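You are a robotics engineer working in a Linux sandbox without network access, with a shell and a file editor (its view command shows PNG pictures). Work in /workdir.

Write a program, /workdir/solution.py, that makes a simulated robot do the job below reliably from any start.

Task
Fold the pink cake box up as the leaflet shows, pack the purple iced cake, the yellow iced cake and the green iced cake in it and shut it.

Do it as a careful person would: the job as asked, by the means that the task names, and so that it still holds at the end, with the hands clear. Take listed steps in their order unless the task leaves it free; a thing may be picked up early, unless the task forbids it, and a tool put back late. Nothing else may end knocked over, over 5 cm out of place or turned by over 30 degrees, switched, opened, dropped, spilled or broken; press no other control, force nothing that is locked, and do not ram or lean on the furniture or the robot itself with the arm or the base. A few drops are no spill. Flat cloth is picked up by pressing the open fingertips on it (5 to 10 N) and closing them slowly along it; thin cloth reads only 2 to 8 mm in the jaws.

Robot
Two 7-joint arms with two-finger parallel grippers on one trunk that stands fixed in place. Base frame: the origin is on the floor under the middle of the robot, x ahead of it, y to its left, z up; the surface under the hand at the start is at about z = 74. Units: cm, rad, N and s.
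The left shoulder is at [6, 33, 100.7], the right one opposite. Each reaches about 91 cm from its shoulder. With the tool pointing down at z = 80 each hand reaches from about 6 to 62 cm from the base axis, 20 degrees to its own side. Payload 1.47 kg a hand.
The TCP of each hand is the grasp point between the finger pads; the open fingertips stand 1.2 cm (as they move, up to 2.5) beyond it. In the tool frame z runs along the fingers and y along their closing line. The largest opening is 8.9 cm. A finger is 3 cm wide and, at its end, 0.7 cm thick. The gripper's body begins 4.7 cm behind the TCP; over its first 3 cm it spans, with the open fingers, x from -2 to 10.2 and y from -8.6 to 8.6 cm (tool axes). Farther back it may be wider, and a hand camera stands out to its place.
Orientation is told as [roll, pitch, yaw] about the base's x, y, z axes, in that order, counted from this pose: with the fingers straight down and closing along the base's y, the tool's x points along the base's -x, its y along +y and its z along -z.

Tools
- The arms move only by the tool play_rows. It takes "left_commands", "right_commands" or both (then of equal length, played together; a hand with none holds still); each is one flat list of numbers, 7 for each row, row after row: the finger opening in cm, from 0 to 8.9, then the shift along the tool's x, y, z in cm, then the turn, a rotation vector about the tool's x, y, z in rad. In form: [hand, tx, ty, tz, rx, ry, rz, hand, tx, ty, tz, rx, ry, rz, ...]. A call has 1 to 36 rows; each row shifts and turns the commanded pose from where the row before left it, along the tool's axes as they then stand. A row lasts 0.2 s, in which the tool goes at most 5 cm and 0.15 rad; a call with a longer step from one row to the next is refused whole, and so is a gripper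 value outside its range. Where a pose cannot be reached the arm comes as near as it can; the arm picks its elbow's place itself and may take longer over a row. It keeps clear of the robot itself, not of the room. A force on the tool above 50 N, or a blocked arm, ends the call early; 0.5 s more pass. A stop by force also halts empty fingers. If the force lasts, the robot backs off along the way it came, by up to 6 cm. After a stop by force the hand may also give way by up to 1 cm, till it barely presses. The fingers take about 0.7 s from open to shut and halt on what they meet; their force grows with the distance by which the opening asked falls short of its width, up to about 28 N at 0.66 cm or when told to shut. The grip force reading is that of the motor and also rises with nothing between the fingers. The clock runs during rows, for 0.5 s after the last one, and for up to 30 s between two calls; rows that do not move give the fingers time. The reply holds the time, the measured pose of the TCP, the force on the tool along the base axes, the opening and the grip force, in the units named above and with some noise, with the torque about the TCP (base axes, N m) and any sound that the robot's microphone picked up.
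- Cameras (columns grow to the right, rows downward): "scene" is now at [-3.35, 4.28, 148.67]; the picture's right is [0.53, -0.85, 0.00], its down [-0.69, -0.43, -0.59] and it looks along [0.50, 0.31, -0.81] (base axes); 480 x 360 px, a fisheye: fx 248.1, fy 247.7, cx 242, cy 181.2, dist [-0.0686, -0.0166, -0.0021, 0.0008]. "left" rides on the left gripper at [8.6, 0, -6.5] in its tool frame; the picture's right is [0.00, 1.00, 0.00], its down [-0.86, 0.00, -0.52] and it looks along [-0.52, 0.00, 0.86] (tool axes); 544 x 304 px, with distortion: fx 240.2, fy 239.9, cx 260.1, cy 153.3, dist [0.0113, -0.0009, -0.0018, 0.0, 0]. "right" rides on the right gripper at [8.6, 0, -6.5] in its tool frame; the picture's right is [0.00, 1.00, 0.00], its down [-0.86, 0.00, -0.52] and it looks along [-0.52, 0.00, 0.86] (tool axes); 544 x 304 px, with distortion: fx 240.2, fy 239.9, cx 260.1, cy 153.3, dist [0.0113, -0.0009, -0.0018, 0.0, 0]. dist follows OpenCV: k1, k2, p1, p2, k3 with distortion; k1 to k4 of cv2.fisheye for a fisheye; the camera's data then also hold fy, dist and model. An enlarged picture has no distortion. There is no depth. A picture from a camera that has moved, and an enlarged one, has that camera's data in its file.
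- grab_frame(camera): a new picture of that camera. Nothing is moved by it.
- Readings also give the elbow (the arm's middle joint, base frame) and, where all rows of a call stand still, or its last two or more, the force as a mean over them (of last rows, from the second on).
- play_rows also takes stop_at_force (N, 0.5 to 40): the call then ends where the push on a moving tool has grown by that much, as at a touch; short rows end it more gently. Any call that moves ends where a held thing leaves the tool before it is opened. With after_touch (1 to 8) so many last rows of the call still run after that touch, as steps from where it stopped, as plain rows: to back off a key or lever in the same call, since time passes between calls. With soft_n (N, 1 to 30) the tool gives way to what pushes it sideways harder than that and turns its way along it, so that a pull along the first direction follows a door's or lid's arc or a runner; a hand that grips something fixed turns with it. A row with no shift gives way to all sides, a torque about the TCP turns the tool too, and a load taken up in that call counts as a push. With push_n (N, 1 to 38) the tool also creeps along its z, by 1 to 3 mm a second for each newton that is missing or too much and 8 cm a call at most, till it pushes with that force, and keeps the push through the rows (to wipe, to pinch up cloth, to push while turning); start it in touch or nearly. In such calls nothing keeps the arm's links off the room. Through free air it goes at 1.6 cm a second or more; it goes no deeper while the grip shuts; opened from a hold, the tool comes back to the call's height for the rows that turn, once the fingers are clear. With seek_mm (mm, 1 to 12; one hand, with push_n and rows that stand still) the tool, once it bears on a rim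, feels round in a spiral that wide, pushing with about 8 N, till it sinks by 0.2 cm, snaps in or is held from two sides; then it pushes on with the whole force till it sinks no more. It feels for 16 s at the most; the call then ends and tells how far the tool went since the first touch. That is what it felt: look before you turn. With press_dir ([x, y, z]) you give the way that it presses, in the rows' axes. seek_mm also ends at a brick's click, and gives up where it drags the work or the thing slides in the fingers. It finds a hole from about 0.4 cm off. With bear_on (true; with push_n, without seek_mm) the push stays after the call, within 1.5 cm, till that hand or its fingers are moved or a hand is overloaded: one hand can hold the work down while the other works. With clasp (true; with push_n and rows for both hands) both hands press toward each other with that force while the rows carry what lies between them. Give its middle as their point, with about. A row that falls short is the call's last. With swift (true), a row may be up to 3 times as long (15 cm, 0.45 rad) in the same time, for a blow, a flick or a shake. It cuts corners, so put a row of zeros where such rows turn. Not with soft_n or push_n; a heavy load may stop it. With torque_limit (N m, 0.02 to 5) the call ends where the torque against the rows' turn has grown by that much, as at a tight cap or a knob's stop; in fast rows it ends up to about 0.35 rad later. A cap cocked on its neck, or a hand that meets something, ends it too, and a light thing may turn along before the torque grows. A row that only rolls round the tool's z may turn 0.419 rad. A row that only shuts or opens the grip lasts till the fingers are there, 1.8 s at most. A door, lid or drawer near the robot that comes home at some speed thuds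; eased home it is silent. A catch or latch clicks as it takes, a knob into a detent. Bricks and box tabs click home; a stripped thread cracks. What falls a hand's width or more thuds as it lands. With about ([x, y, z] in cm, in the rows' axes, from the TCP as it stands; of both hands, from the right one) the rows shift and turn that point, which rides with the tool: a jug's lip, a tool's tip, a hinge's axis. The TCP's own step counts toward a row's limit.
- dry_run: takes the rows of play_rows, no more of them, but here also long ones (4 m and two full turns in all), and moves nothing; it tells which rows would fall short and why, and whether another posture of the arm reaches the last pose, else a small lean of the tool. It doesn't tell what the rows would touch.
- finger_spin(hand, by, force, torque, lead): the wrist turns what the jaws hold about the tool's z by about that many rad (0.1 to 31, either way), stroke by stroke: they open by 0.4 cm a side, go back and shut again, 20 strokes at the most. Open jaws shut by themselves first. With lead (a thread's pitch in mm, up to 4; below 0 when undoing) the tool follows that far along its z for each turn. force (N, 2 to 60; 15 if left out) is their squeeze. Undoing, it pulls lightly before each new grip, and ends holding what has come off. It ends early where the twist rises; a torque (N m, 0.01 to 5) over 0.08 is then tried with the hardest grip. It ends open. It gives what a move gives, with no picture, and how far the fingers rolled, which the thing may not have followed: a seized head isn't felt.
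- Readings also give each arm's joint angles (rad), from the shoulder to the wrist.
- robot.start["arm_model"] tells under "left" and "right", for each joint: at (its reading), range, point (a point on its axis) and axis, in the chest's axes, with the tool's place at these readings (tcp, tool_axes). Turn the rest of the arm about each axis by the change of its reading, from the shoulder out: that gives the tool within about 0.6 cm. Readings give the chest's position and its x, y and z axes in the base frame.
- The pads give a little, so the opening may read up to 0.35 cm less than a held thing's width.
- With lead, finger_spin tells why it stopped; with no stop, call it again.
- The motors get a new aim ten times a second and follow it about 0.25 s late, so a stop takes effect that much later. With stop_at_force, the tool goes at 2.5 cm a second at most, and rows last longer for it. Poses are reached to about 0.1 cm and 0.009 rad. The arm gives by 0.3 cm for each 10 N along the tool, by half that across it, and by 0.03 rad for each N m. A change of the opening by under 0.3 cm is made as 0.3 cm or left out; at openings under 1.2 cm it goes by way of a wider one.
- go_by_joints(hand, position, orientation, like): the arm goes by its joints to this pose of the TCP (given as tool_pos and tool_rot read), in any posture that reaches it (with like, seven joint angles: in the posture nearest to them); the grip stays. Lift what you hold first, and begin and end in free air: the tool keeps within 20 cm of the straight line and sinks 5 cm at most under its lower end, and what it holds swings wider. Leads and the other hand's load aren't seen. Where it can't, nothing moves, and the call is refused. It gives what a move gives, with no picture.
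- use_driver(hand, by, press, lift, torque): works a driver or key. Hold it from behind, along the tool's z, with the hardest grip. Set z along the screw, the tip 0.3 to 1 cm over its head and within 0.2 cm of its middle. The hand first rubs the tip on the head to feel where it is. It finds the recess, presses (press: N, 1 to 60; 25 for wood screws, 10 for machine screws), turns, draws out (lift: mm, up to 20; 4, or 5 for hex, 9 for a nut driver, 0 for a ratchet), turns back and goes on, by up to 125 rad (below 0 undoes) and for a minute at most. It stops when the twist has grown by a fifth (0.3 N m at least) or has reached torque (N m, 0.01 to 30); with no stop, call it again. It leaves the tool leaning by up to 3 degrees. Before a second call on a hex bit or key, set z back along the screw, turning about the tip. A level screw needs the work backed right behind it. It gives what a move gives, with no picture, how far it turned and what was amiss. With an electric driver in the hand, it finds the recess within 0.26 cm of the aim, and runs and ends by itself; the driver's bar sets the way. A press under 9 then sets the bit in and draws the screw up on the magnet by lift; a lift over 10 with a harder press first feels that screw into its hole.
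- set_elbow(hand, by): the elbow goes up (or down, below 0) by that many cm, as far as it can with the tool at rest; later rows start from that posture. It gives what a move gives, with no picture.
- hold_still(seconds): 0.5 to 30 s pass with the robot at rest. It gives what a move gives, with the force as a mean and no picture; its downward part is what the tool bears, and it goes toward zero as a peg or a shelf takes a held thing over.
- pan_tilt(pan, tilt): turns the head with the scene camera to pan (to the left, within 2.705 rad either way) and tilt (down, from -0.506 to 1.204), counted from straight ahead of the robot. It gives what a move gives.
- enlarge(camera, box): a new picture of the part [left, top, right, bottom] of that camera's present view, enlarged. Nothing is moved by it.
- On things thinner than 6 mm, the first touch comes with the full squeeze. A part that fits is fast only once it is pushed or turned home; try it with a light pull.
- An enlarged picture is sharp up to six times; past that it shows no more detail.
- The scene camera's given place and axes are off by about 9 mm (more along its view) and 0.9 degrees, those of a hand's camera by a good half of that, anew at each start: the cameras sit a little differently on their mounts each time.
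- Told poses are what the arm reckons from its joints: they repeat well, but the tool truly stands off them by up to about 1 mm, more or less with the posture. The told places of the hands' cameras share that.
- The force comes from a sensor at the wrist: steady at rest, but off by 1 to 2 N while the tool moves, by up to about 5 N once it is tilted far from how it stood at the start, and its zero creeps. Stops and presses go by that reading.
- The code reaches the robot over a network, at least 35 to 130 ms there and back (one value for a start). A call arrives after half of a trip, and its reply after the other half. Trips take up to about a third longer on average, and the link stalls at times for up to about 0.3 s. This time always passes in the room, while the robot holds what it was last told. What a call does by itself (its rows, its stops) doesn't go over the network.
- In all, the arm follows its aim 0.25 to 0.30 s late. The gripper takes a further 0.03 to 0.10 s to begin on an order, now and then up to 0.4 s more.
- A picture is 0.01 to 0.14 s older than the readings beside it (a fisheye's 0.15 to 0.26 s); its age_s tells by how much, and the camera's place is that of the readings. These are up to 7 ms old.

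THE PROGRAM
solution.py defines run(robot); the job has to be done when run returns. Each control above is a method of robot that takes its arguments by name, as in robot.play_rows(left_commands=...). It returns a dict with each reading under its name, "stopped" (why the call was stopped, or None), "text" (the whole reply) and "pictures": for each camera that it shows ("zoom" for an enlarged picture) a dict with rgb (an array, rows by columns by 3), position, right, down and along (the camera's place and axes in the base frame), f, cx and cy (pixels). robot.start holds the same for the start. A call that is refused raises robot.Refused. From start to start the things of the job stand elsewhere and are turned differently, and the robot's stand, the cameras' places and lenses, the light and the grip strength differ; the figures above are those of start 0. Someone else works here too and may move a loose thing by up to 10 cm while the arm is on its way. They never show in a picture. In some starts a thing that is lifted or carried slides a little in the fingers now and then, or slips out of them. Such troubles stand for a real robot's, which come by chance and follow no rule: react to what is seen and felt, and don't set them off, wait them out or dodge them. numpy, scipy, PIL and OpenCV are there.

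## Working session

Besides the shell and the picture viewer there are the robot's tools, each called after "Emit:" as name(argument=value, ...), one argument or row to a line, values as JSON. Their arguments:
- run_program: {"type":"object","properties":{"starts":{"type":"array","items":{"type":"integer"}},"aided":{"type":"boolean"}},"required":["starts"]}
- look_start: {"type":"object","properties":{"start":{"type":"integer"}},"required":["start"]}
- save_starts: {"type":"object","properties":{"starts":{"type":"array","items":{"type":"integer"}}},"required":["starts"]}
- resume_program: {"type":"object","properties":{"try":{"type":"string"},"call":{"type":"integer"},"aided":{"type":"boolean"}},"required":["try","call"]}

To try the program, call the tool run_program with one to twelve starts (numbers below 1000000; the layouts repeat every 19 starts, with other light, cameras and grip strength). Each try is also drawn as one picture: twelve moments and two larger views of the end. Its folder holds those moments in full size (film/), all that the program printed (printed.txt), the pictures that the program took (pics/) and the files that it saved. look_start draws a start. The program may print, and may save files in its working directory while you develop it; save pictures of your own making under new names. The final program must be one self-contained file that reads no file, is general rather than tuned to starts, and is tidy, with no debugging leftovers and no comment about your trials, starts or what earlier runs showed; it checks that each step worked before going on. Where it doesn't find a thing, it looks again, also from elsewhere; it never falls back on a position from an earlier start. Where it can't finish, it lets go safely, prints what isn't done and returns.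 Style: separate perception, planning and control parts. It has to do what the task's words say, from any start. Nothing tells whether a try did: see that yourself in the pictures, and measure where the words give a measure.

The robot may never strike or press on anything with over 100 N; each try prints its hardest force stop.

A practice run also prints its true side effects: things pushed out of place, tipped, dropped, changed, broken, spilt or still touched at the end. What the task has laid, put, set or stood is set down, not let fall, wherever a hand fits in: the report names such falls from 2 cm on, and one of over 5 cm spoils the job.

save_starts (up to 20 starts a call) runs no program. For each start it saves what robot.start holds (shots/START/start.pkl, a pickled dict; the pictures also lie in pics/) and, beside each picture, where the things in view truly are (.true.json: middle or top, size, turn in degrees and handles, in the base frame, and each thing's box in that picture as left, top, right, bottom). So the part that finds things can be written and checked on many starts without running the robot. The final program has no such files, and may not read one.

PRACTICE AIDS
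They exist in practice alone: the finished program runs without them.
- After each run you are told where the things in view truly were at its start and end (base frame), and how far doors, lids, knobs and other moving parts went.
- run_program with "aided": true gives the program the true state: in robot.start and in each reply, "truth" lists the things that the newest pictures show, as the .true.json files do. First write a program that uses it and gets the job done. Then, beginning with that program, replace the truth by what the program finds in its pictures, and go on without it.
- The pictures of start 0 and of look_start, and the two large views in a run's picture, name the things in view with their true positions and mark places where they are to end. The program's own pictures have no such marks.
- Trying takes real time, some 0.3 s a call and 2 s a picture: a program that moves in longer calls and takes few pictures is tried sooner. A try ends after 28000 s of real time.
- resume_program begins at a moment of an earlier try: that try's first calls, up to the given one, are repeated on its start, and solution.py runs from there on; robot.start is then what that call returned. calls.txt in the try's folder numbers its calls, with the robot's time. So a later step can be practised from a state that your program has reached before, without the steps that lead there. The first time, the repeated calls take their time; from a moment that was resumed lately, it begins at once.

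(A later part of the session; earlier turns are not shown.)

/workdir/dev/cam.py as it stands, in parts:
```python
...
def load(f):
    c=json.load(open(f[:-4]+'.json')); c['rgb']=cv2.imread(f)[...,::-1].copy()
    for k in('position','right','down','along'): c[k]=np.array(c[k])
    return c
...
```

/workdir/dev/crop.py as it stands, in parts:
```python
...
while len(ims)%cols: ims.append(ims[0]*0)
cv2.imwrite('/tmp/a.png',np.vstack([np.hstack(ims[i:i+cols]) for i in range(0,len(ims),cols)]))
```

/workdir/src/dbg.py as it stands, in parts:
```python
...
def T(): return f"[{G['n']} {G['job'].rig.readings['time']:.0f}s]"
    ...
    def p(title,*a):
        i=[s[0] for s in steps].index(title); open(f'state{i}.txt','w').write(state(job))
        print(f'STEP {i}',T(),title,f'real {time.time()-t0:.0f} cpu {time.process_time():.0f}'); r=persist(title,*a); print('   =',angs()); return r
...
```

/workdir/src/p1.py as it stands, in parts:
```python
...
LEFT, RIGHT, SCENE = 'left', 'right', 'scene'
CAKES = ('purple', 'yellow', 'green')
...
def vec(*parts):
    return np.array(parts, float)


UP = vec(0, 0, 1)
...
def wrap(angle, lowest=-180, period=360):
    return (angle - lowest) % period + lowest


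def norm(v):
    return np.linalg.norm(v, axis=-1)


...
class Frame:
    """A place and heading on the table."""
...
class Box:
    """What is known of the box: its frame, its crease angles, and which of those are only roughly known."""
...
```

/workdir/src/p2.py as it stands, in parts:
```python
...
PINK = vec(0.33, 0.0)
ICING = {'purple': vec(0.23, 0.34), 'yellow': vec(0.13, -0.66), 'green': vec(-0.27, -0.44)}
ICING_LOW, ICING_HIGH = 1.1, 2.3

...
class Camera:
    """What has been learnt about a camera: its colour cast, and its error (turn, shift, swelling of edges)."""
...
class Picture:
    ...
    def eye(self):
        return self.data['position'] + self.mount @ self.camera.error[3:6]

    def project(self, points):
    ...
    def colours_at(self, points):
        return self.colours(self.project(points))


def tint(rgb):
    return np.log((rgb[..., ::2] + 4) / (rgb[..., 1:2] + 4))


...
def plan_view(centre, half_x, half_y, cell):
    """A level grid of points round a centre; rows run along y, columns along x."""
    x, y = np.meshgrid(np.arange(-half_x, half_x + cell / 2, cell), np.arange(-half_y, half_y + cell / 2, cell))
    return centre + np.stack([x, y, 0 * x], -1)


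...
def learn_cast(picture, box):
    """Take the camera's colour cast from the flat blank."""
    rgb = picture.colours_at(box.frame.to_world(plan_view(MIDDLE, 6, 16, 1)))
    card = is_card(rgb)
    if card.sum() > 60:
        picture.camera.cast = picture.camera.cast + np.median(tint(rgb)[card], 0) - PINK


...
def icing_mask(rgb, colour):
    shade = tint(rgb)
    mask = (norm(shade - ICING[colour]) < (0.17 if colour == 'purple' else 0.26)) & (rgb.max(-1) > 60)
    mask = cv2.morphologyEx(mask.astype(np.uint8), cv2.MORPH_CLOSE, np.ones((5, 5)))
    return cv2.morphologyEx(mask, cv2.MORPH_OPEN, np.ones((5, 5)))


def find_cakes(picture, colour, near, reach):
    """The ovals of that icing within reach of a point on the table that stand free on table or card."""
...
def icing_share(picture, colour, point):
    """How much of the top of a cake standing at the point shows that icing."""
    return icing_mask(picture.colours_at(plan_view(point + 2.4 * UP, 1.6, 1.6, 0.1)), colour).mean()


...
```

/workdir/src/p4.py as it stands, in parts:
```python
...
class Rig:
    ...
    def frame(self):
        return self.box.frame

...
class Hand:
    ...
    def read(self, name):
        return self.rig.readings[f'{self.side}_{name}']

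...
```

Emit:
run_program(
  starts=[15,1,12],
  aided=true,
)

```text
start 15: the program ran to its end; ended at 122 s after 81 calls; force stops 0; side effects: purple iced cake was let fall 3 cm into its place; picture: runs/051_start15/film.png
truly, at the start (base frame, cm): pink cake box middle [55.6, 18.4, 74.1], turned -79.0 degrees; purple iced cake middle [52.5, 40.1, 75.2], turned -140.0 degrees; pink cake box inside top [55.8, 18.5, 74.3], turned -79.0 degrees; yellow iced cake middle [43.6, 43.1, 75.2], turned 116.0 degrees; green iced cake middle [69.0, -6.3, 75.2], turned -78.0 degrees; pink cake box left front ear middle [44.6, 27.2, 74.1], turned to -0.0 degrees (shut 90.0, open 0.0); pink cake box right front ear middle [48.9, 6.1, 74.1], turned to -0.0 degrees (shut 90.0, open 0.0); pink cake box inner wall middle [42.1, 15.7, 74.1], turned to 0.0 degrees (shut 90.0, open 0.0); pink cake box wall top middle [44.5, 16.2, 74.1], turned to -0.0 degrees (shut 90.0, open 0.0); pink cake box right side middle [57.7, 7.8, 74.1], turned to 0.0 degrees (shut 90.0, open 0.0); pink cake box left side middle [53.5, 29.0, 74.1], turned to 0.0 degrees (shut 90.0, open 0.0); pink cake box front wall middle [46.9, 16.7, 74.1], turned to -0.0 degrees (shut 90.0, open 0.0); pink cake box right back ear middle [66.3, 9.6, 74.1], turned to 0.0 degrees (shut 90.0, open 0.0); pink cake box left back ear middle [62.1, 30.7, 74.1], turned to 0.0 degrees (shut 90.0, open 0.0); pink cake box back wall middle [64.3, 20.2, 74.1], turned to -0.0 degrees (shut 90.0, open 0.0); pink cake box right lid wing middle [74.6, 12.2, 74.1], turned to 0.0 degrees (shut 90.0, open 0.0)
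truly, at the end (base frame, cm): pink cake box middle [55.6, 18.4, 74.1], turned -79.0 degrees; purple iced cake middle [52.1, 39.7, 75.2], turned -141.0 degrees; pink cake box inside top [55.8, 18.5, 74.3], turned -79.0 degrees; yellow iced cake middle [43.6, 43.1, 75.2], turned 116.0 degrees; green iced cake middle [69.0, -6.3, 75.2], turned -78.0 degrees; pink cake box left side middle [53.5, 29.0, 74.2], turned to 0.0 degrees (shut 90.0, open 0.0); pink cake box left back ear middle [62.1, 30.7, 74.2], turned to 0.0 degrees (shut 90.0, open 0.0); pink cake box left front ear middle [44.6, 27.2, 74.2], turned to -0.0 degrees (shut 90.0, open 0.0); pink cake box right front ear middle [48.9, 6.1, 74.2], turned to -0.0 degrees (shut 90.0, open 0.0); pink cake box left lid wing middle [70.7, 31.5, 74.2], turned to -0.0 degrees (shut 90.0, open 0.0); pink cake box back wall middle [64.3, 20.2, 74.1], turned to 0.0 degrees (shut 90.0, open 0.0); pink cake box front wall middle [47.0, 16.7, 74.1], turned to -0.0 degrees (shut 90.0, open 0.0); pink cake box right side middle [57.7, 7.8, 74.2], turned to 0.0 degrees (shut 90.0, open 0.0); pink cake box wall top middle [44.5, 16.2, 74.1], turned to -0.0 degrees (shut 90.0, open 0.0); napkin middle [63.0, -34.4, 75.9], its own corners [[61.6, -37.1, 74.0], [52.5, -32.7, 74.1], [61.8, -25.9, 74.6], [75.9, -41.5, 74.1]], 24% lying open; pink cake box inner wall middle [42.1, 15.7, 74.1], turned to -0.0 degrees (shut 90.0, open 0.0)
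truly, parts that move: pink cake box left front ear turns from 90 (shut) to 0 (open) degrees: -0 at the start, -0 to -0 on the way, -0 at the end; pink cake box right front ear turns from 90 (shut) to 0 (open) degrees: -0 at the start, -0 to -0 on the way, -0 at the end; pink cake box inner wall turns from 90 (shut) to 0 (open) degrees: 0 at the start, 0 to 0 on the way, -0 at the end; pink cake box wall top turns from 90 (shut) to 0 (open) degrees: -0 at the start, -0 to -0 on the way, -0 at the end; pink cake box right side turns from 90 (shut) to 0 (open) degrees: 0 at the start, 0 to 0 on the way, 0 at the end; pink cake box left side turns from 90 (shut) to 0 (open) degrees: 0 at the start, 0 to 0 on the way, 0 at the end; pink cake box front wall turns from 90 (shut) to 0 (open) degrees: -0 at the start, -0 to -0 on the way, -0 at the end; pink cake box right back ear turns from 90 (shut) to 0 (open) degrees: 0 at the start, 0 to 0 on the way, 0 at the end
STEP 0 [0 0s] find the blank and the cakes real 0 cpu 1
    fit [3 3s] s 0.93/192 at [57.84 18.44 74.  ] -77.8 err [2.24 0.04] 1.2
    touch [8 20s] l [-0.02  5.54  0.32] [0.2  0.47 0.4 ]
    fit [24 38s] lllsls 0.95/1107 at [55.69 18.45 74.05] -78.6 err [0.09 0.05] 0.4
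       l [ 0.46 -0.26 -1.16] [-0.06  0.17  0.08  0.09] [-0.02 -0.01] r [0. 0. 0.] [0. 0. 0. 0.] [0. 0.] s [ 0.74  1.26 -0.69] [ 0.63  0.36 -0.99  0.05] [-0.03 -0.02]
    table [ 34.83  83.83 -15.21  49.29]
    fit [35 57s] lllslrrsss 0.96/1860 at [55.69 18.46 74.05] -78.7 err [0.09 0.06] 0.3
       l [ 0.47 -0.27 -1.14] [-0.06  0.18  0.08  0.1 ] [-0.02 -0.  ] r [-0.06 -0.71 -0.49] [ 0.35 -0.32  0.89 -0.18] [-0.04 -0.02] s [ 0.74  1.28 -0.68] [ 0.61  0.32 -0.93  0.1 ] [-0.04 -0.02]
    table [ 34.58  83.83 -26.21  49.29]
   = 
STEP 1 [38 57s] slide the blank into place real 93 cpu 26
    fit [45 78s] lrs 0.99/347 at [55.7  18.43 74.05] -78.6 err [0.1  0.03] 0.4
    cake [50 84s] purple 1 [52.48 40.16] 41 0.12 err [-0.02  0.06] 1 0
    STOP [53 90s] stopped in row 5 (left hand): the held thing left the tool; the commanded pose is now the measured one
    share [57 93s] purple 0.34 [ 0.12 -0.06  1.15] -140.0 0 [1.3, 0.0]
Could not slide the blank into place: the purple cake is not in the hand
    fit [67 103s] lrs 0.99/351 at [55.67 18.4  74.05] -78.7 err [0.07 0.  ] 0.3
    cake [72 109s] purple 1 [51.89 39.66] 40 0.1 err [-0.01  0.16] 1 0
    share [78 117s] purple 0.45 [ 0.01 -0.06  1.25] -141.0 0 [1.7, 0.2]
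Could not slide the blank into place: there is no free spot for a cake
   = 
Not done: slide the blank into place
END [81 122s] real 146

start 1: the program ran to its end; ended at 118 s after 86 calls; force stops 0; side effects: yellow iced cake was let fall 3 cm into its place; green iced cake was let fall 3 cm into its place; picture: runs/051_start1/film.png
truly, at the start (base frame, cm): pink cake box middle [60.1, 19.2, 74.1], turned 96.0 degrees; purple iced cake middle [52.6, 49.0, 75.2], turned -54.0 degrees; pink cake box inside top [60.0, 19.2, 74.3], turned 96.0 degrees; yellow iced cake middle [58.7, 38.5, 75.2], turned -39.0 degrees; green iced cake middle [46.0, -1.4, 75.2], turned -129.0 degrees; pink cake box right lid wing middle [41.9, 27.2, 74.1], turned to 0.0 degrees (shut 90.0, open 0.0); pink cake box right back ear middle [50.4, 29.1, 74.1], turned to 0.0 degrees (shut 90.0, open 0.0); pink cake box left lid wing middle [43.8, 7.7, 74.1], turned to 0.0 degrees (shut 90.0, open 0.0); pink cake box left back ear middle [52.5, 7.6, 74.1], turned to 0.0 degrees (shut 90.0, open 0.0); pink cake box lid flap middle [35.3, 16.7, 74.1], turned to 0.0 degrees (shut 90.0, open 0.0); pink cake box lid middle [43.1, 17.5, 74.1], turned to -0.0 degrees (shut 90.0, open 0.0); pink cake box left side middle [61.2, 8.4, 74.1], turned to 0.0 degrees (shut 90.0, open 0.0); pink cake box right side middle [59.1, 30.0, 74.1], turned to 0.0 degrees (shut 90.0, open 0.0); pink cake box back wall middle [51.3, 18.3, 74.1], turned to -0.0 degrees (shut 90.0, open 0.0); pink cake box left front ear middle [70.2, 9.3, 74.1], turned to -0.0 degrees (shut 90.0, open 0.0); napkin middle [63.1, -24.4, 75.9], its own corners [[61.6, -27.1, 74.0], [52.6, -22.7, 74.1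], [61.8, -15.9, 74.6], [75.9, -31.4, 74.1]], 24% lying open
truly, at the end (base frame, cm): pink cake box middle [60.1, 19.2, 74.1], turned 96.0 degrees; purple iced cake middle [52.6, 49.0, 75.2], turned -54.0 degrees; pink cake box inside top [60.0, 19.2, 74.3], turned 96.0 degrees; yellow iced cake middle [60.7, 46.1, 75.2], turned -91.0 degrees; green iced cake middle [45.9, -1.5, 75.2], turned -129.0 degrees; pink cake box left lid wing middle [43.8, 7.7, 74.2], turned to -0.0 degrees (shut 90.0, open 0.0); pink cake box left back ear middle [52.5, 7.6, 74.2], turned to 0.0 degrees (shut 90.0, open 0.0); pink cake box right back ear middle [50.4, 29.1, 74.2], turned to 0.0 degrees (shut 90.0, open 0.0); pink cake box right lid wing middle [41.9, 27.2, 74.2], turned to 0.0 degrees (shut 90.0, open 0.0); pink cake box left side middle [61.2, 8.4, 74.2], turned to 0.0 degrees (shut 90.0, open 0.0); pink cake box lid middle [43.1, 17.5, 74.2], turned to -0.0 degrees (shut 90.0, open 0.0); pink cake box right side middle [59.1, 30.0, 74.2], turned to 0.0 degrees (shut 90.0, open 0.0); pink cake box back wall middle [51.4, 18.3, 74.2], turned to 0.0 degrees (shut 90.0, open 0.0); pink cake box lid flap middle [35.3, 16.7, 74.1], turned to 0.0 degrees (shut 90.0, open 0.0); pink cake box right front ear middle [68.1, 30.8, 74.2], turned to -0.0 degrees (shut 90.0, open 0.0); pink cake box left front ear middle [70.2, 9.3, 74.2], turned to -0.0 degrees (shut 90.0, open 0.0)
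truly, parts that move: pink cake box right lid wing turns from 90 (shut) to 0 (open) degrees: 0 at the start, 0 to 0 on the way, 0 at the end; pink cake box right back ear turns from 90 (shut) to 0 (open) degrees: 0 at the start, 0 to 0 on the way, 0 at the end; pink cake box left lid wing turns from 90 (shut) to 0 (open) degrees: 0 at the start, 0 to 0 on the way, -0 at the end; pink cake box left back ear turns from 90 (shut) to 0 (open) degrees: 0 at the start, 0 to 0 on the way, 0 at the end; pink cake box lid flap turns from 90 (shut) to 0 (open) degrees: 0 at the start, 0 to 0 on the way, 0 at the end; pink cake box lid turns from 90 (shut) to 0 (open) degrees: -0 at the start, -0 to -0 on the way, -0 at the end; pink cake box left side turns from 90 (shut) to 0 (open) degrees: 0 at the start, 0 to 0 on the way, 0 at the end; pink cake box right side turns from 90 (shut) to 0 (open) degrees: 0 at the start, 0 to 0 on the way, 0 at the end
STEP 0 [0 0s] find the blank and the cakes real 0 cpu 1
    fit [3 2s] s 0.91/196 at [61.64 21.02 74.  ] 95.6 err [1.54 1.82] -0.4
    touch [8 19s] l [-0.03  5.47  0.31] [0.  0.  0.4]
    fit [24 36s] lllsls 0.93/994 at [60.11 19.16 74.04] 95.7 err [ 0.01 -0.04] -0.3
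       l [ 0.36 -0.06 -0.04] [-0.06  0.19 -0.3  -0.02] [-0.04  0.06] r [0. 0. 0.] [0. 0. 0. 0.] [0. 0.] s [-0.91  0.62  0.14] [ 0.65 -0.21 -0.26  0.32] [-0.02  0.02]
    table [ 34.63  81.63 -15.64  59.36]
    fit [35 54s] lllslrrsss 0.92/1673 at [60.08 19.15 74.04] 95.4 err [-0.02 -0.05] -0.6
       l [ 0.33 -0.17  0.17] [-0.01  0.17 -0.27 -0.09] [-0.04  0.06] r [ 0.07 -0.38 -0.06] [-0.01  0.25  0.22 -0.23] [-0.03  0.04] s [-0.78  0.85 -0.01] [ 0.62 -0.36  0.2   0.4 ] [-0.03  0.03]
    table [ 34.35  81.6  -16.37  59.13]
   = 
STEP 1 [38 54s] slide the blank into place real 95 cpu 26
    fit [45 74s] lrs 0.95/296 at [60.04 19.1  74.04] 95.5 err [-0.06 -0.1 ] -0.5
    cake [50 79s] yellow 1 [58.65 38.4 ] -37 0.22 err [-0.05 -0.1 ] 2 0
    share [56 86s] yellow 0.55 [0.05 0.1  1.56] -39.0 0 [0.9, 0.2]
    share [60 90s] yellow 0.03 [-0.    0.07  1.56] -91.0 0 [1.5, 0.1]
Could not slide the blank into place: the yellow cake is not in the hand
    fit [70 99s] lrs 0.95/297 at [60.04 19.1  74.04] 95.5 err [-0.06 -0.1 ] -0.5
    cake [75 104s] green 1 [45.86 -1.39] 51 0.14 err [-0.14  0.01] 0 0
    STOP [78 110s] stopped in row 5 (right hand): the held thing left the tool; the commanded pose is now the measured one
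    STOP [79 111s] stopped in row 1 (right hand): the held thing left the tool; the commanded pose is now the measured one
    share [83 114s] green 0.13 [ 0.04 -0.11  1.16] -129.0 0 [0.0, 1.2]
Could not slide the blank into place: the green cake is not in the hand
   = 
Not done: slide the blank into place
END [86 118s] real 153

start 12: the program ran to its end; ended at 118 s after 86 calls; force stops 0; side effects: yellow iced cake was let fall 3 cm into its place; green iced cake was let fall 2 cm into its place; picture: runs/051_start12/film.png
truly, at the start (base frame, cm): pink cake box middle [42.9, 19.6, 74.1], turned -128.0 degrees; purple iced cake middle [32.0, 46.2, 75.2], turned 37.0 degrees; pink cake box inside top [43.0, 19.4, 74.3], turned -128.0 degrees; yellow iced cake middle [50.1, 37.5, 75.2], turned -14.0 degrees; green iced cake middle [33.0, -1.6, 75.2], turned 155.0 degrees; pink cake box right back ear middle [43.0, 5.7, 74.1], turned to 0.0 degrees (shut 90.0, open 0.0); pink cake box right lid wing middle [50.4, 1.1, 74.1], turned to 0.0 degrees (shut 90.0, open 0.0); pink cake box inner wall middle [32.1, 28.1, 74.1], turned to 0.0 degrees (shut 90.0, open 0.0); pink cake box back wall middle [49.8, 14.1, 74.1], turned to -0.0 degrees (shut 90.0, open 0.0); pink cake box lid middle [56.3, 8.9, 74.1], turned to -0.0 degrees (shut 90.0, open 0.0); pink cake box right side middle [36.1, 11.1, 74.1], turned to 0.0 degrees (shut 90.0, open 0.0); pink cake box wall top middle [34.0, 26.6, 74.1], turned to -0.0 degrees (shut 90.0, open 0.0); pink cake box front wall middle [35.9, 25.0, 74.1], turned to -0.0 degrees (shut 90.0, open 0.0); pink cake box left front ear middle [42.5, 33.6, 74.1], turned to -0.0 degrees (shut 90.0, open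 0.0); pink cake box lid flap middle [62.4, 4.0, 74.1], turned to 0.0 degrees (shut 90.0, open 0.0); pink cake box left lid wing middle [62.6, 16.4, 74.1], turned to 0.0 degrees (shut 90.0, open 0.0)
truly, at the end (base frame, cm): pink cake box middle [42.9, 19.5, 74.1], turned -128.0 degrees; purple iced cake middle [32.0, 46.2, 75.2], turned 37.0 degrees; pink cake box inside top [43.0, 19.4, 74.3], turned -128.0 degrees; yellow iced cake middle [53.6, 42.2, 75.2], turned -91.0 degrees; green iced cake middle [33.2, -1.7, 75.2], turned 157.0 degrees; pink cake box left front ear middle [42.5, 33.6, 74.2], turned to -0.0 degrees (shut 90.0, open 0.0); pink cake box right back ear middle [43.0, 5.6, 74.2], turned to 0.0 degrees (shut 90.0, open 0.0); pink cake box right side middle [36.1, 11.1, 74.2], turned to 0.0 degrees (shut 90.0, open 0.0); pink cake box left side middle [49.6, 28.0, 74.2], turned to 0.0 degrees (shut 90.0, open 0.0); pink cake box right lid wing middle [50.4, 1.1, 74.2], turned to -0.0 degrees (shut 90.0, open 0.0); pink cake box wall top middle [34.0, 26.6, 74.2], turned to -0.0 degrees (shut 90.0, open 0.0); pink cake box inner wall middle [32.1, 28.1, 74.2], turned to -0.0 degrees (shut 90.0, open 0.0); pink cake box front wall middle [36.0, 25.0, 74.1], turned to -0.0 degrees (shut 90.0, open 0.0); pink cake box right front ear middle [29.1, 16.7, 74.2], turned to -0.0 degrees (shut 90.0, open 0.0); pink cake box left back ear middle [56.4, 22.5, 74.2], turned to 0.0 degrees (shut 90.0, open 0.0); pink cake box back wall middle [49.8, 14.1, 74.2], turned to 0.0 degrees (shut 90.0, open 0.0)
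truly, parts that move: pink cake box right back ear turns from 90 (shut) to 0 (open) degrees: 0 at the start, 0 to 0 on the way, 0 at the end; pink cake box right lid wing turns from 90 (shut) to 0 (open) degrees: 0 at the start, 0 to 0 on the way, -0 at the end; pink cake box inner wall turns from 90 (shut) to 0 (open) degrees: 0 at the start, 0 to 0 on the way, -0 at the end; pink cake box back wall turns from 90 (shut) to 0 (open) degrees: -0 at the start, -0 to -0 on the way, 0 at the end; pink cake box lid turns from 90 (shut) to 0 (open) degrees: -0 at the start, -0 to -0 on the way, -0 at the end; pink cake box right side turns from 90 (shut) to 0 (open) degrees: 0 at the start, 0 to 0 on the way, 0 at the end; pink cake box wall top turns from 90 (shut) to 0 (open) degrees: -0 at the start, -0 to -0 on the way, -0 at the end; pink cake box front wall turns from 90 (shut) to 0 (open) degrees: -0 at the start, -0 to -0 on the way, -0 at the end
STEP 0 [0 0s] find the blank and the cakes real 0 cpu 1
    fit [3 2s] s 1.00/210 at [43.79 19.38 74.  ] -129.6 err [ 0.89 -0.22] -1.6
    touch [8 18s] l [-0.    5.52  0.34] [-0.25  0.31  0.3 ]
    fit [24 36s] lllsls 0.97/1119 at [42.98 19.48 74.07] -128.5 err [ 0.08 -0.02] -0.5
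       l [ 0.48  0.18 -0.1 ] [ 0.44 -0.   -1.1   0.29] [-0.02  0.01] r [0. 0. 0.] [0. 0. 0. 0.] [0. 0.] s [-0.42 -0.44  0.96] [-1.21  0.09  0.22  0.11] [0.02 0.  ]
    table [ 19.79  69.04 -21.44  54.31]
    fit [35 54s] lllslrrsss 0.97/1934 at [42.97 19.51 74.07] -128.5 err [0.07 0.01] -0.5
       l [ 0.49  0.12 -0.02] [ 0.46  0.   -1.06  0.19] [-0.02  0.01] r [0.53 0.08 0.18] [ 0.02  0.53 -0.57 -0.2 ] [0.04 0.01] s [-0.16 -0.53  0.97] [-1.41 -0.31  0.12  0.19] [0.01 0.01]
    table [ 19.52  69.02 -21.67  54.33]
   = 
STEP 1 [38 54s] slide the blank into place real 93 cpu 25
    fit [45 73s] lrs 0.99/411 at [42.95 19.45 74.07] -128.5 err [ 0.05 -0.05] -0.5
    cake [50 79s] yellow 1 [50.06 37.18] -13 0.44 err [-0.04 -0.32] 1 0
    STOP [53 84s] stopped in row 5 (left hand): the held thing left the tool; the commanded pose is now the measured one
    share [57 87s] yellow 0.45 [-0.06  0.32  1.13] -15.0 0 [0.9, 0.0]
    share [61 92s] yellow 0.0 [ 0.33 -0.08  1.13] -91.0 0 [1.2, 0.1]
Could not slide the blank into place: the yellow cake is not in the hand
    fit [71 100s] lrs 0.97/413 at [42.94 19.43 74.07] -128.5 err [ 0.04 -0.07] -0.5
    cake [76 106s] green 1 [33.16 -1.76] -25 0.12 err [ 0.16 -0.16] 0 0
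    STOP [79 110s] stopped in row 5 (right hand): the held thing left the tool; the commanded pose is now the measured one
    share [83 113s] green 0.29 [0.04 0.06 1.13] 155.0 0 [0.1, 1.5]
Could not slide the blank into place: the green cake is not in the hand
   = 
Not done: slide the blank into place
END [86 118s] real 149
```

```bash
cd /workdir; ls runs/051_start1; cat > dev/logs.py <<'E'
import pickle,glob,sys,time
exec(''.join(open(f'/workdir/src/p{i}.py').read() for i in (1,2,3)))
np.set_printoptions(precision=2,suppress=True,linewidth=200)
def entries(pattern,kind=None):
    for f in sorted(glob.glob(f'/workdir/runs/{pattern}/**/log.pkl',recursive=True)):
        for e in pickle.load(open(f,'rb')):
            if kind in (None,e['kind']): e['run']=f.split('/')[3]; yield e
def unpack(e):
    box=Box(Frame(*e['frame'])); box.angles=dict(e['angles']); box.loose=set(e['loose']); cams={}; pics=[]
    for name,cast,err,d in e['pics']:
        c=cams.setdefault(name,Camera(name)); c.cast,c.error=cast.copy(),err.copy()
        pics.append(Picture({**d,'rgb':cv2.imdecode(d['rgb'],1)},c))
    return box,pics
def tile(ims,cols,w,out='/tmp/a.png',labels=None):
    ims=[cv2.resize(np.clip(i,0,255).astype('u1'),(w,int(w*i.shape[0]/i.shape[1])),interpolation=cv2.INTER_AREA if i.shape[1]>w else cv2.INTER_CUBIC) for i in ims]; h=max(i.shape[0] for i in ims)
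    ims=[np.pad(i,((0,h-i.shape[0]),(0,0),(0,0))) for i in ims]
    for i,l in zip(ims,labels or []): cv2.putText(i,l,(3,12),0,0.42,(255,255,0))
    while len(ims)%cols: ims.append(ims[0]*0)
    cv2.imwrite(out,np.vstack([np.hstack(ims[i:i+cols]) for i in range(0,len(ims),cols)])[...,::-1])
E
cat > /tmp/t3.py <<'E'
exec(open('/workdir/dev/logs.py').read())
ims=[];L=[]
for e in list(entries('051*','share'))+[e for e in entries('051*','cake') if e['reach']<20][:4]:
    box,(p,)=unpack(e); im=p.rgb.copy()
    if 'point' in e:
        g=plan_view(e['point']+2.4*UP,1.6,1.6,0.8); print(e['colour'],np.median(tint(p.colours_at(g)).reshape(-1,2),0),np.median(p.colours_at(g).reshape(-1,3),0))
        for q in p.project(g).reshape(-1,2): cv2.circle(im,tuple(int(v) for v in q),1,(255,0,0))
    ims.append(im); L.append(e['run']+' '+e['colour'])
tile(ims,3,544,labels=L)
E
python3 /tmp/t3.py
```

```text
calls.txt
film
film.png
log.pkl
pics
printed.txt
solution.py
state0.txt
state1.txt
yellow [ 0.19 -0.86] [64.77 55.46 23.32]
yellow [ 0.19 -1.  ] [46.11 37.35 11.07]
green [-0.29 -0.57] [28.19 40.05 18.63]
yellow [ 0.17 -0.65] [60.15 51.17 21.83]
yellow [ 0.19 -1.06] [38.2  30.83  8.39]
green [-0.27 -0.5 ] [41.71 53.02 31.45]
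purple [0.25 0.17] [50.79 42.45 47.15]
purple [0.25 0.22] [52.56 42.59 49.85]
```

View /tmp/a.png

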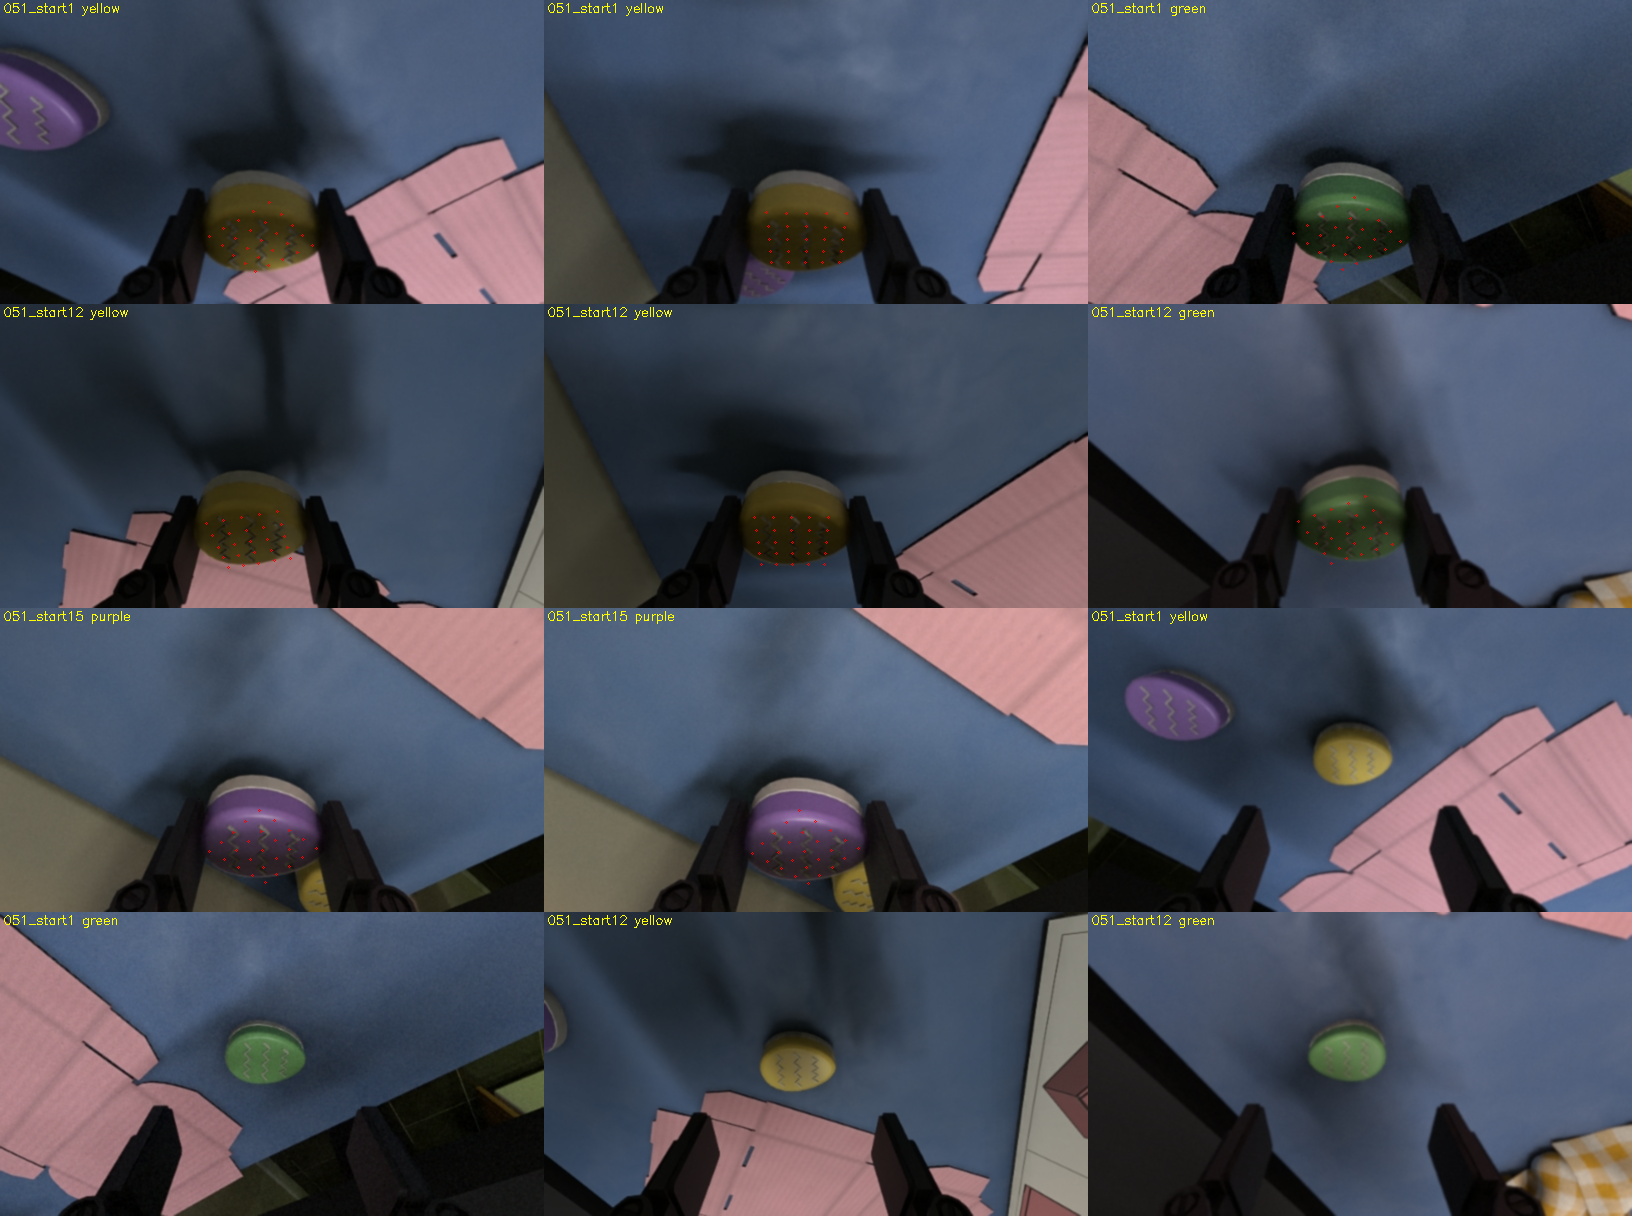

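```bash
cd /workdir; python3 - <<'E'
s=open('/workdir/src/p2.py').read()
s=s.replace('''ICING = {'purple': vec(0.23, 0.34), 'yellow': vec(0.13, -0.66), 'green': vec(-0.27, -0.44)}
''','''ICING = {'purple': ((0.09, 0.12), (0.5, 0.7)), 'yellow': ((-0.02, -1.6), (0.32, -0.42)),
         'green': ((-0.7, -1.0), (-0.13, -0.18))}      # lowest and highest, in light and in shade
''')
s=s.replace('''    shade = tint(rgb)
    mask = (norm(shade - ICING[colour]) < (0.17 if colour == 'purple' else 0.26)) & (rgb.max(-1) > 60)
''','''    shade, (lowest, highest) = tint(rgb), ICING[colour]
    mask = np.all((shade > lowest) & (shade < highest), -1) & (rgb.max(-1) > 24)
''')
open('/workdir/src/p2.py','w').write(s)
E
cat > /tmp/t4.py <<'E'
exec(open('/workdir/dev/logs.py').read())
import json
for e in entries(sys.argv[1],'share'):
    box,(p,)=unpack(e); print(e['colour'],round(icing_share(p,e['colour'],e['point']),2),end='; ')
print()
R={}
def ev(p,near,reach,T,tag):
    for c in CAKES:
        t=T.get(c+' iced cake')
        for f in find_cakes(p,c,near,reach):
            if not t: continue
            d=f.centre[:2]-t['centre'][:2]
            if norm(d)>3.5: print('FALSE',tag,c,f)
            else:
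                u=np.array(t['centre'][:2])-p.eye[:2]; u/=norm(u)
                R.setdefault((tag,c),[]).append([d@u,norm(d),abs(wrap(f.yaw-t['yaw'],-90,180)),f.misfit])
for e in entries(sys.argv[1],'cake'):
    box,ps=unpack(e)
    for p in ps: ev(p,e['near'],e['reach'],e['truth'],('hover' if e['reach']<20 else 'scene' if p.camera.name==SCENE else 'hand'))
for k in range(19):
    s=pickle.load(open(f'/workdir/shots/{k}/start.pkl','rb')); T={t['name']:t for t in json.load(open(f'/workdir/shots/{k}/pics/000_scene.true.json'))['things']}
    p=Picture(s['pictures']['scene'],Camera(SCENE)); b=T['pink cake box']; box=Box(Frame(*b['centre'][:2],74,b['yaw'])); learn_cast(p,box); ev(p,box.frame.origin,48,T,'start')
for k in sorted(R): a=np.array(R[k]); print(k,len(a),'mean',a.mean(0),'max',a.max(0))
E
python3 /tmp/t4.py '051*'
```

```text
yellow 1.0; yellow 1.0; green 0.95; yellow 0.95; yellow 0.92; green 0.97; purple 0.77; purple 0.75; 
FALSE start purple Cake(centre=array([70.02, 48.66, 74.  ]), yaw=np.float64(35.707884399186774), misfit=np.float64(0.1932632240667404))
FALSE start green Cake(centre=array([73.1 , -7.42, 74.  ]), yaw=np.float64(-79.53975651159608), misfit=np.float64(0.26751205791155513))
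('hand', 'green') 19 mean [-0.07  0.21  5.82  0.27] max [ 0.14  0.56 31.72  0.71]
('hand', 'purple') 25 mean [-0.07  0.22  9.82  0.28] max [ 0.12  0.75 35.88  0.74]
('hand', 'yellow') 27 mean [-0.02  0.08  1.77  0.24] max [0.06 0.21 3.92 0.36]
('hover', 'green') 2 mean [0.1  0.18 0.51 0.13] max [0.12 0.21 0.94 0.14]
('hover', 'purple') 3 mean [0.07 0.08 0.81 0.1 ] max [0.12 0.15 1.37 0.13]
('hover', 'yellow') 4 mean [-0.    0.05  0.82  0.15] max [0.06 0.07 1.82 0.19]
('scene', 'green') 36 mean [0.2  0.27 2.2  0.28] max [0.39 0.49 4.99 0.61]
('scene', 'purple') 34 mean [0.37 0.41 3.55 0.2 ] max [0.49 0.59 7.63 0.3 ]
('scene', 'yellow') 34 mean [0.19 0.25 3.18 0.48] max [0.46 0.52 5.92 0.61]
('start', 'green') 18 mean [0.27 1.35 1.47 0.28] max [ 1.71  3.02 10.45  0.38]
('start', 'purple') 13 mean [0.45 1.23 2.14 0.19] max [3.11 3.3  6.59 0.29]
('start', 'yellow') 15 mean [0.78 1.52 3.06 0.54] max [2.7  2.9  6.61 0.66]
```

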